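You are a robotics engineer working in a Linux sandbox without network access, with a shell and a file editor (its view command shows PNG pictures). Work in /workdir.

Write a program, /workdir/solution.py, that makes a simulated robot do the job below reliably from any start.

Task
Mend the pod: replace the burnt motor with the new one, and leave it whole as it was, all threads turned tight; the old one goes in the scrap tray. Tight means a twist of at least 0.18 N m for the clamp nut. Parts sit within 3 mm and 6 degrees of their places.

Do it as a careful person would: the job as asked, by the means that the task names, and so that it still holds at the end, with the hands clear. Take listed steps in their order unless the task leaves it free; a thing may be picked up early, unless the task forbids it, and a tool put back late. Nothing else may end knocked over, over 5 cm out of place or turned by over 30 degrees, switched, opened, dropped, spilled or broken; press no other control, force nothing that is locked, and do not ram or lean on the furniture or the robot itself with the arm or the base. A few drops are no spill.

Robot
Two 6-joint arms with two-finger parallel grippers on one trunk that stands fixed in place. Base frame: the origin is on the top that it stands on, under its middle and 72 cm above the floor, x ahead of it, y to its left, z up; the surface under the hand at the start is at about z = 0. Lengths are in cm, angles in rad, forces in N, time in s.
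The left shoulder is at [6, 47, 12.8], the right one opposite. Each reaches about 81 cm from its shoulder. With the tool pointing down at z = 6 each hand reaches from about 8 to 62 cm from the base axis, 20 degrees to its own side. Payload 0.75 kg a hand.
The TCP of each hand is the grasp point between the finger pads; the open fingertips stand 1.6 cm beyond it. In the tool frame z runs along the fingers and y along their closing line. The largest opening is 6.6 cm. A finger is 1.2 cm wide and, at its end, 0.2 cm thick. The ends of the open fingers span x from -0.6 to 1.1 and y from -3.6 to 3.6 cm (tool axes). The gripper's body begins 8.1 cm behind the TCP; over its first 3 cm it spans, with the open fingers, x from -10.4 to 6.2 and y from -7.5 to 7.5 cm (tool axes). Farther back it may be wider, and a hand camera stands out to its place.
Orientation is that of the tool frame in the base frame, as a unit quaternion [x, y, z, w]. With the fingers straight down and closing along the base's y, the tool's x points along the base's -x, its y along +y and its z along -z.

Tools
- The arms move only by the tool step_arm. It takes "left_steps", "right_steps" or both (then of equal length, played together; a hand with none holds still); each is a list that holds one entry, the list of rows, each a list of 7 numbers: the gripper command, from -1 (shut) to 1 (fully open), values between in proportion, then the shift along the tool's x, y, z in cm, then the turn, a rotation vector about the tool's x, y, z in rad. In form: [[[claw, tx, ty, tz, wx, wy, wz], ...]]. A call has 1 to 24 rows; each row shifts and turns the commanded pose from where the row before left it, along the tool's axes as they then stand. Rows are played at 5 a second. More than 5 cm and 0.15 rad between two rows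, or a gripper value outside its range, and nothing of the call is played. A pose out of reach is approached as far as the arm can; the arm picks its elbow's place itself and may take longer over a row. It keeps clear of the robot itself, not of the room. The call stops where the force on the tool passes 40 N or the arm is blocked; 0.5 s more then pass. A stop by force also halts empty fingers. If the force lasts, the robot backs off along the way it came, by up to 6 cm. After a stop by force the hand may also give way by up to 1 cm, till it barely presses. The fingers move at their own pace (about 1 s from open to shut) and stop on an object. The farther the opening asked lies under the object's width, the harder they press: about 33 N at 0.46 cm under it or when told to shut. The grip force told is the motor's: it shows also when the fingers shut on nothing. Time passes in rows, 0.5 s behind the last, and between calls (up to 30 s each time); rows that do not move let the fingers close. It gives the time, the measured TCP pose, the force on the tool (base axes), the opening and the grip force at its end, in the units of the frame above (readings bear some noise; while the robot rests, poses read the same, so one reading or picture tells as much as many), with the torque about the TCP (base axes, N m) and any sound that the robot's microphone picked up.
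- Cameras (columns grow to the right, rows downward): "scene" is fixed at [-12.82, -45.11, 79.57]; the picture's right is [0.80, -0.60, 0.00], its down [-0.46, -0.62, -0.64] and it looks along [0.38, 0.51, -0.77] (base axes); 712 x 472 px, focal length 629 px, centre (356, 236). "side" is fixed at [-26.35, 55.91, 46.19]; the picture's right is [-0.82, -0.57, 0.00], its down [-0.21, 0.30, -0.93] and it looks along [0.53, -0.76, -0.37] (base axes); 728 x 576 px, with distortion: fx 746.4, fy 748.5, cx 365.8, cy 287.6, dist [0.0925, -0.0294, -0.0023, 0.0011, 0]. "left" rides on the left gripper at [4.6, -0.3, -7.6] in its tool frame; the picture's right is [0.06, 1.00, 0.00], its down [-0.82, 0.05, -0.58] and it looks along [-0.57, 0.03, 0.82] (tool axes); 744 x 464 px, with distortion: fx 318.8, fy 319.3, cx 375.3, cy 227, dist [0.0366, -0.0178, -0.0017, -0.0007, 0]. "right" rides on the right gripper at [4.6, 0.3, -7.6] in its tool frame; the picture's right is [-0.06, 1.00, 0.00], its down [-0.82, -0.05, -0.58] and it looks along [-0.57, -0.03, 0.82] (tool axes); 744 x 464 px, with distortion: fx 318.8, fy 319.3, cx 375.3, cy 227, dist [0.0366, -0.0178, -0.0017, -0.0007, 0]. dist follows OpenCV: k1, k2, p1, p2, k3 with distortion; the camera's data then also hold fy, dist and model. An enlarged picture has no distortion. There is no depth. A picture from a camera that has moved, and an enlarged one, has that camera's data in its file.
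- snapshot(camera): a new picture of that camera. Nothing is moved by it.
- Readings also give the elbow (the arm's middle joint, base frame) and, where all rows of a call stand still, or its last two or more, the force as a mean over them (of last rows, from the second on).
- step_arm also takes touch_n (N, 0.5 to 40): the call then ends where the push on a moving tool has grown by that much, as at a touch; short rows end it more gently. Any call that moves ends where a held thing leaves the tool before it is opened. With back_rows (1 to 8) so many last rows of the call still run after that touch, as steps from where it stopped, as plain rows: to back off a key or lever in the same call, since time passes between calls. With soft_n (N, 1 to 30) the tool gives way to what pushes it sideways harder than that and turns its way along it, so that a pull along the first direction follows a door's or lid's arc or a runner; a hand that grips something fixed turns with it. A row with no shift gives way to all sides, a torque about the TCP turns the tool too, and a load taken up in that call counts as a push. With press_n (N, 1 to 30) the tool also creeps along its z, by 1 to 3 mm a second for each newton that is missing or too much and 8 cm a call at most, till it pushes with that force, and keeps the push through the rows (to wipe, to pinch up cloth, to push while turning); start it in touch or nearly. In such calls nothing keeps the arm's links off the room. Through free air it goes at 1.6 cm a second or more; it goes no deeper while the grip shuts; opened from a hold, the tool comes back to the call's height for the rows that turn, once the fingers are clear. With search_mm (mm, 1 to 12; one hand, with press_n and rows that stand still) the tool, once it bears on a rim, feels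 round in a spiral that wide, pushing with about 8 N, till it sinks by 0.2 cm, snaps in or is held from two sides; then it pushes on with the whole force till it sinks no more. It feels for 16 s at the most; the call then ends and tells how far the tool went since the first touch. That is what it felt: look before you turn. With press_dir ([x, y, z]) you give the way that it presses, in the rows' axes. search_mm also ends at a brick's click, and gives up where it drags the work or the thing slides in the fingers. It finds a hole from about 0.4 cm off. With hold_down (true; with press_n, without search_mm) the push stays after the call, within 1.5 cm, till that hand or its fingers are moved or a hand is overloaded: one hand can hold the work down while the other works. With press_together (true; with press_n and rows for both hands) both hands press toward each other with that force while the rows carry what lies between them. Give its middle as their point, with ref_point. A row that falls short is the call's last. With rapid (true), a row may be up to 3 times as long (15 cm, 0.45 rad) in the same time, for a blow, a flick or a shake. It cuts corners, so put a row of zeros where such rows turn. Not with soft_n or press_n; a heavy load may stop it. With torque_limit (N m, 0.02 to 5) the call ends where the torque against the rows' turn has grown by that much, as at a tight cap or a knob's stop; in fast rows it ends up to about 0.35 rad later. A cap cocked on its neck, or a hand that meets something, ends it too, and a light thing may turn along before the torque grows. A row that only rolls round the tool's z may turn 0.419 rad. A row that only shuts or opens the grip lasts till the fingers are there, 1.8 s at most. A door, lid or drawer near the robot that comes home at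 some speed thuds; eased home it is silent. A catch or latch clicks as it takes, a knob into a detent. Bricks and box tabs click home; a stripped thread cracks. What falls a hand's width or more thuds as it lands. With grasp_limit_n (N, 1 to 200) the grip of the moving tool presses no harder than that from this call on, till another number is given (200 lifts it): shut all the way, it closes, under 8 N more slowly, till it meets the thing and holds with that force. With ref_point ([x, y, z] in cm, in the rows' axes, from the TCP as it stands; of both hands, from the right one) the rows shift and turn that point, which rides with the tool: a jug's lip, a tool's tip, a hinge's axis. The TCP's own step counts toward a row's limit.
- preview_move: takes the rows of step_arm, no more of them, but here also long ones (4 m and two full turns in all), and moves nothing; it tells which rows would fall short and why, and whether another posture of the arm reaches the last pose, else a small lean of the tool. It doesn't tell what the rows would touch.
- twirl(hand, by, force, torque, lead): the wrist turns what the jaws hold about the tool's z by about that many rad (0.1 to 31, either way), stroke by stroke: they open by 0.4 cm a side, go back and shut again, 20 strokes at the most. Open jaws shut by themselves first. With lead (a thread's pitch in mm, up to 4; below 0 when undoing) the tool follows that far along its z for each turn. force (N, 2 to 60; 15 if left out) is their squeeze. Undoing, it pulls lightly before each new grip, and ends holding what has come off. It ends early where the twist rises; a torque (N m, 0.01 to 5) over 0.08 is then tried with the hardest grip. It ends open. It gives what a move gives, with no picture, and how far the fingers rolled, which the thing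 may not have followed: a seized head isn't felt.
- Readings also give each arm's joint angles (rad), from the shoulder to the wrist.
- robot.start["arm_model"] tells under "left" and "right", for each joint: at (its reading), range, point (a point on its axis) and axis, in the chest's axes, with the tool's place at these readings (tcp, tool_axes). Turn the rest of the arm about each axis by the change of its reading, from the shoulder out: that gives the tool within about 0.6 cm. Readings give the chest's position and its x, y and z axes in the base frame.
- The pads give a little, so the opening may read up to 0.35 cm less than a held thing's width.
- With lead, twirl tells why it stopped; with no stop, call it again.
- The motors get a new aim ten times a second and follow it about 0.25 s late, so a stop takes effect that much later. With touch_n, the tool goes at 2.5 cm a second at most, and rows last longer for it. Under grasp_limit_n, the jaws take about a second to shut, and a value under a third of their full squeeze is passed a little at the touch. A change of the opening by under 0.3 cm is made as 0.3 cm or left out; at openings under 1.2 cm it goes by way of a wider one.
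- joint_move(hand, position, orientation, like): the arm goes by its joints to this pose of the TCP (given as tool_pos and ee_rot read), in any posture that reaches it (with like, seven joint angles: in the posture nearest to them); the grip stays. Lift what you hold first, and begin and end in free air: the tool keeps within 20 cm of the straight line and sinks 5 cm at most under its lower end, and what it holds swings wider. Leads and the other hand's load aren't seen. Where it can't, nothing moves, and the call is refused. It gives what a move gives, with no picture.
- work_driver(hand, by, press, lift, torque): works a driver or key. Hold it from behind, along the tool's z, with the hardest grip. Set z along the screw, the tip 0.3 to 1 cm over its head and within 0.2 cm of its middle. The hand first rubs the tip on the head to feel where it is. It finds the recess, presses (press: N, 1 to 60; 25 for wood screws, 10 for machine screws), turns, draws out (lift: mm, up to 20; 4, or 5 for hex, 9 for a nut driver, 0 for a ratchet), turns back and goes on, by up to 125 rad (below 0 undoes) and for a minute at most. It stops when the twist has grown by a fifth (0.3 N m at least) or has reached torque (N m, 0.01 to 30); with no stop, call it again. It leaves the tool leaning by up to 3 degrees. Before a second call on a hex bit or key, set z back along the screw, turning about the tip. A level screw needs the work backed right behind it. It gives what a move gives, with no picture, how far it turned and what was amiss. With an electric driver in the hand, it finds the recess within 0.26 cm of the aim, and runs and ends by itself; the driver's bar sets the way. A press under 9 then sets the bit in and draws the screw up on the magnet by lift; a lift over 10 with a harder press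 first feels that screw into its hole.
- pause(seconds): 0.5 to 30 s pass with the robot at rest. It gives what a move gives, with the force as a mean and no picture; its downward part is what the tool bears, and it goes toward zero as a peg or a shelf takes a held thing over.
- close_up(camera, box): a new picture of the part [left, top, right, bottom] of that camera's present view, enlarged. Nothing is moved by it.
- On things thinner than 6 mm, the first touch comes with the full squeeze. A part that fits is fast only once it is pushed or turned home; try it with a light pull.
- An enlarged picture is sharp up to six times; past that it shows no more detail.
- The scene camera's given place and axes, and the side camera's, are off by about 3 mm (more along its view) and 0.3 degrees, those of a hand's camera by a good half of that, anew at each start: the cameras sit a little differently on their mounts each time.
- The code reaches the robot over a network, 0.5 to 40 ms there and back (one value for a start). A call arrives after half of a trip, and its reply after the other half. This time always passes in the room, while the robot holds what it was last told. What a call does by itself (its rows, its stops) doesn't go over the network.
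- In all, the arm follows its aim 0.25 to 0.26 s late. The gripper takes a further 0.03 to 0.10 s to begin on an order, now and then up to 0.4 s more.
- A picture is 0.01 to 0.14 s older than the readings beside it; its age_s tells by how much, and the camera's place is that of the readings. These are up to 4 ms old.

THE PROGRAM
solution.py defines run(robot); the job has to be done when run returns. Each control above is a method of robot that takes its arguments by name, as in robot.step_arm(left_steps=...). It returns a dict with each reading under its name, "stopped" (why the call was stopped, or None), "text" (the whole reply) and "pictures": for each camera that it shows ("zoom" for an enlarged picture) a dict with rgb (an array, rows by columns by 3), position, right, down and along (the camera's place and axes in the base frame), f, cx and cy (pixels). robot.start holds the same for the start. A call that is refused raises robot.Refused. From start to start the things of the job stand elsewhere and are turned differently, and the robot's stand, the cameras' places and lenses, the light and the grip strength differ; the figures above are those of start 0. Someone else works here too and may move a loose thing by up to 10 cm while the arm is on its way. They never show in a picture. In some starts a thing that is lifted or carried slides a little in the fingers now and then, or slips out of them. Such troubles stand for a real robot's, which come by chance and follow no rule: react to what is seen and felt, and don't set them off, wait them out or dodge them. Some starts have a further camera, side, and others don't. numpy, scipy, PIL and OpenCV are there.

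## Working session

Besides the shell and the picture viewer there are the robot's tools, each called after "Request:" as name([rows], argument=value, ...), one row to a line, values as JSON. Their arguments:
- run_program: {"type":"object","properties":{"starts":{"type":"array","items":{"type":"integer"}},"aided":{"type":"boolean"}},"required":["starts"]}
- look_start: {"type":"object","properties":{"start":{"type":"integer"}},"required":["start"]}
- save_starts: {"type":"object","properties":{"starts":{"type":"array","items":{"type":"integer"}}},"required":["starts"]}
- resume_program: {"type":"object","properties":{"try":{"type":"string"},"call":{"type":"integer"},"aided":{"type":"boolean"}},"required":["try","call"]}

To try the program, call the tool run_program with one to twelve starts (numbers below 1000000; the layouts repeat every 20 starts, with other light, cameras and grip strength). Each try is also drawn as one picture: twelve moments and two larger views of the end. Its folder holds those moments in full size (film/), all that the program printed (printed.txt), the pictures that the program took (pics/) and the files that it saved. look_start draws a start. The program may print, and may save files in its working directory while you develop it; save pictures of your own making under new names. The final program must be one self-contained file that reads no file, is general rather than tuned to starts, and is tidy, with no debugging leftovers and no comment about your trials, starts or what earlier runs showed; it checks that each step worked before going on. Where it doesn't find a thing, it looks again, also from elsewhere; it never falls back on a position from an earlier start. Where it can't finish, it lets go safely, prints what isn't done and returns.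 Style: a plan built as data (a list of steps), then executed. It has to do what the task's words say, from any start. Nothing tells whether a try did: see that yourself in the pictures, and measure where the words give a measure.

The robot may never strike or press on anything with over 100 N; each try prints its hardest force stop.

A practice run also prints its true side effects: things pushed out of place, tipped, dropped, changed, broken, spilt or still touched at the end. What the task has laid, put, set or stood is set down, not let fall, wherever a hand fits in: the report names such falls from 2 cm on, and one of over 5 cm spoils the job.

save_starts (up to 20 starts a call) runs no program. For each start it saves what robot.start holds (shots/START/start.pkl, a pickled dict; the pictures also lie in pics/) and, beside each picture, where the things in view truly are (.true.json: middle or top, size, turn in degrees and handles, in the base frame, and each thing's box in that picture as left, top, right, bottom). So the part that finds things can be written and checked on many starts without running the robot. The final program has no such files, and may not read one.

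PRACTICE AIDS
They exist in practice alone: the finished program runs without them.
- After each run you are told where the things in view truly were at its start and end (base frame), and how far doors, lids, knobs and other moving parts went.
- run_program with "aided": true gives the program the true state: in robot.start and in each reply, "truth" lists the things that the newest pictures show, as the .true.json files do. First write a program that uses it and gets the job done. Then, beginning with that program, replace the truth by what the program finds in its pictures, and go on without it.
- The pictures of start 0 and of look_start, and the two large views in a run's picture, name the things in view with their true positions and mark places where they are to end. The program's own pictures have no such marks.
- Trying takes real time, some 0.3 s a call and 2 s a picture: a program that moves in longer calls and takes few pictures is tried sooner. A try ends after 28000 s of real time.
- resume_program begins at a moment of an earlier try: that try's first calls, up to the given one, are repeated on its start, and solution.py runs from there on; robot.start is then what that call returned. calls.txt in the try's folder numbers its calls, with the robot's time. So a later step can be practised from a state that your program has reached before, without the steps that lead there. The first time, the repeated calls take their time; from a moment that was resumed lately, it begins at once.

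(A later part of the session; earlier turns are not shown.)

View /workdir/w/t2.png

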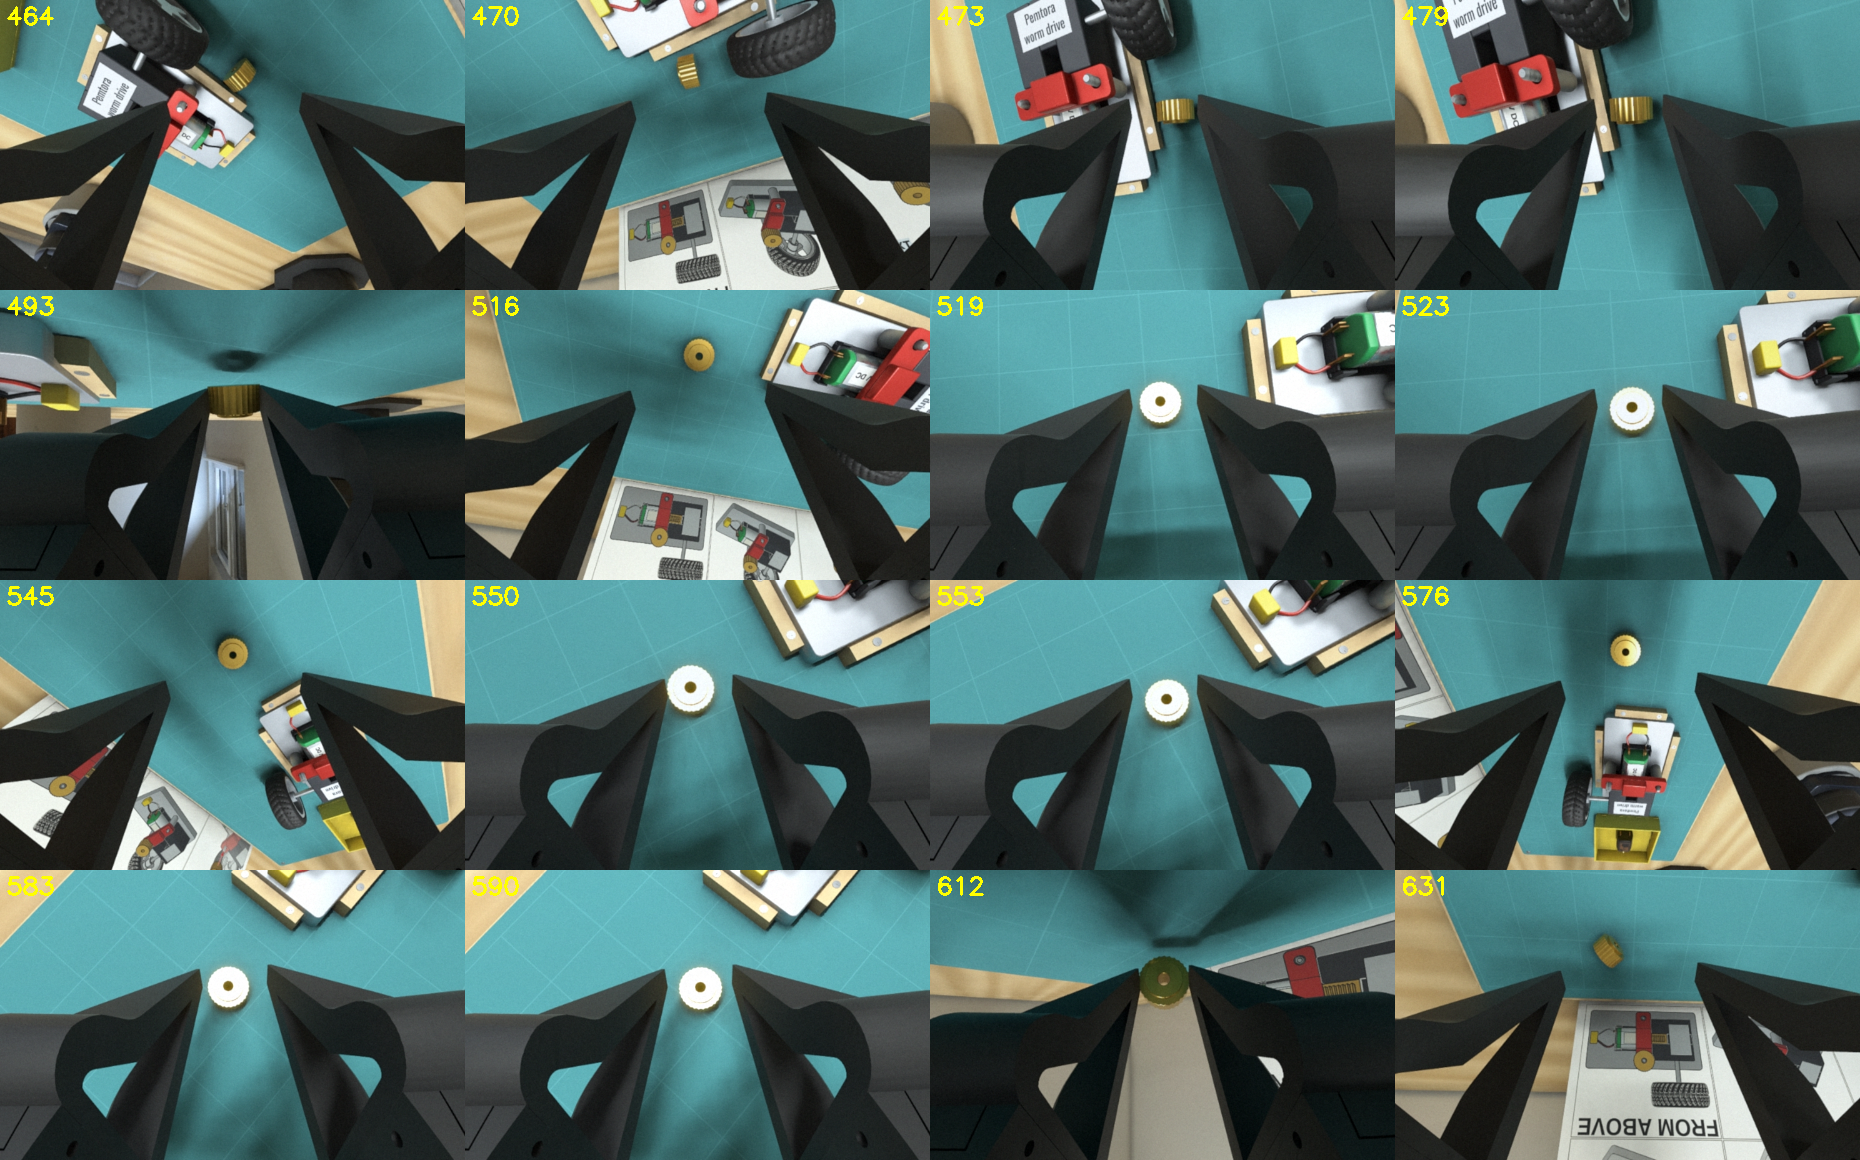

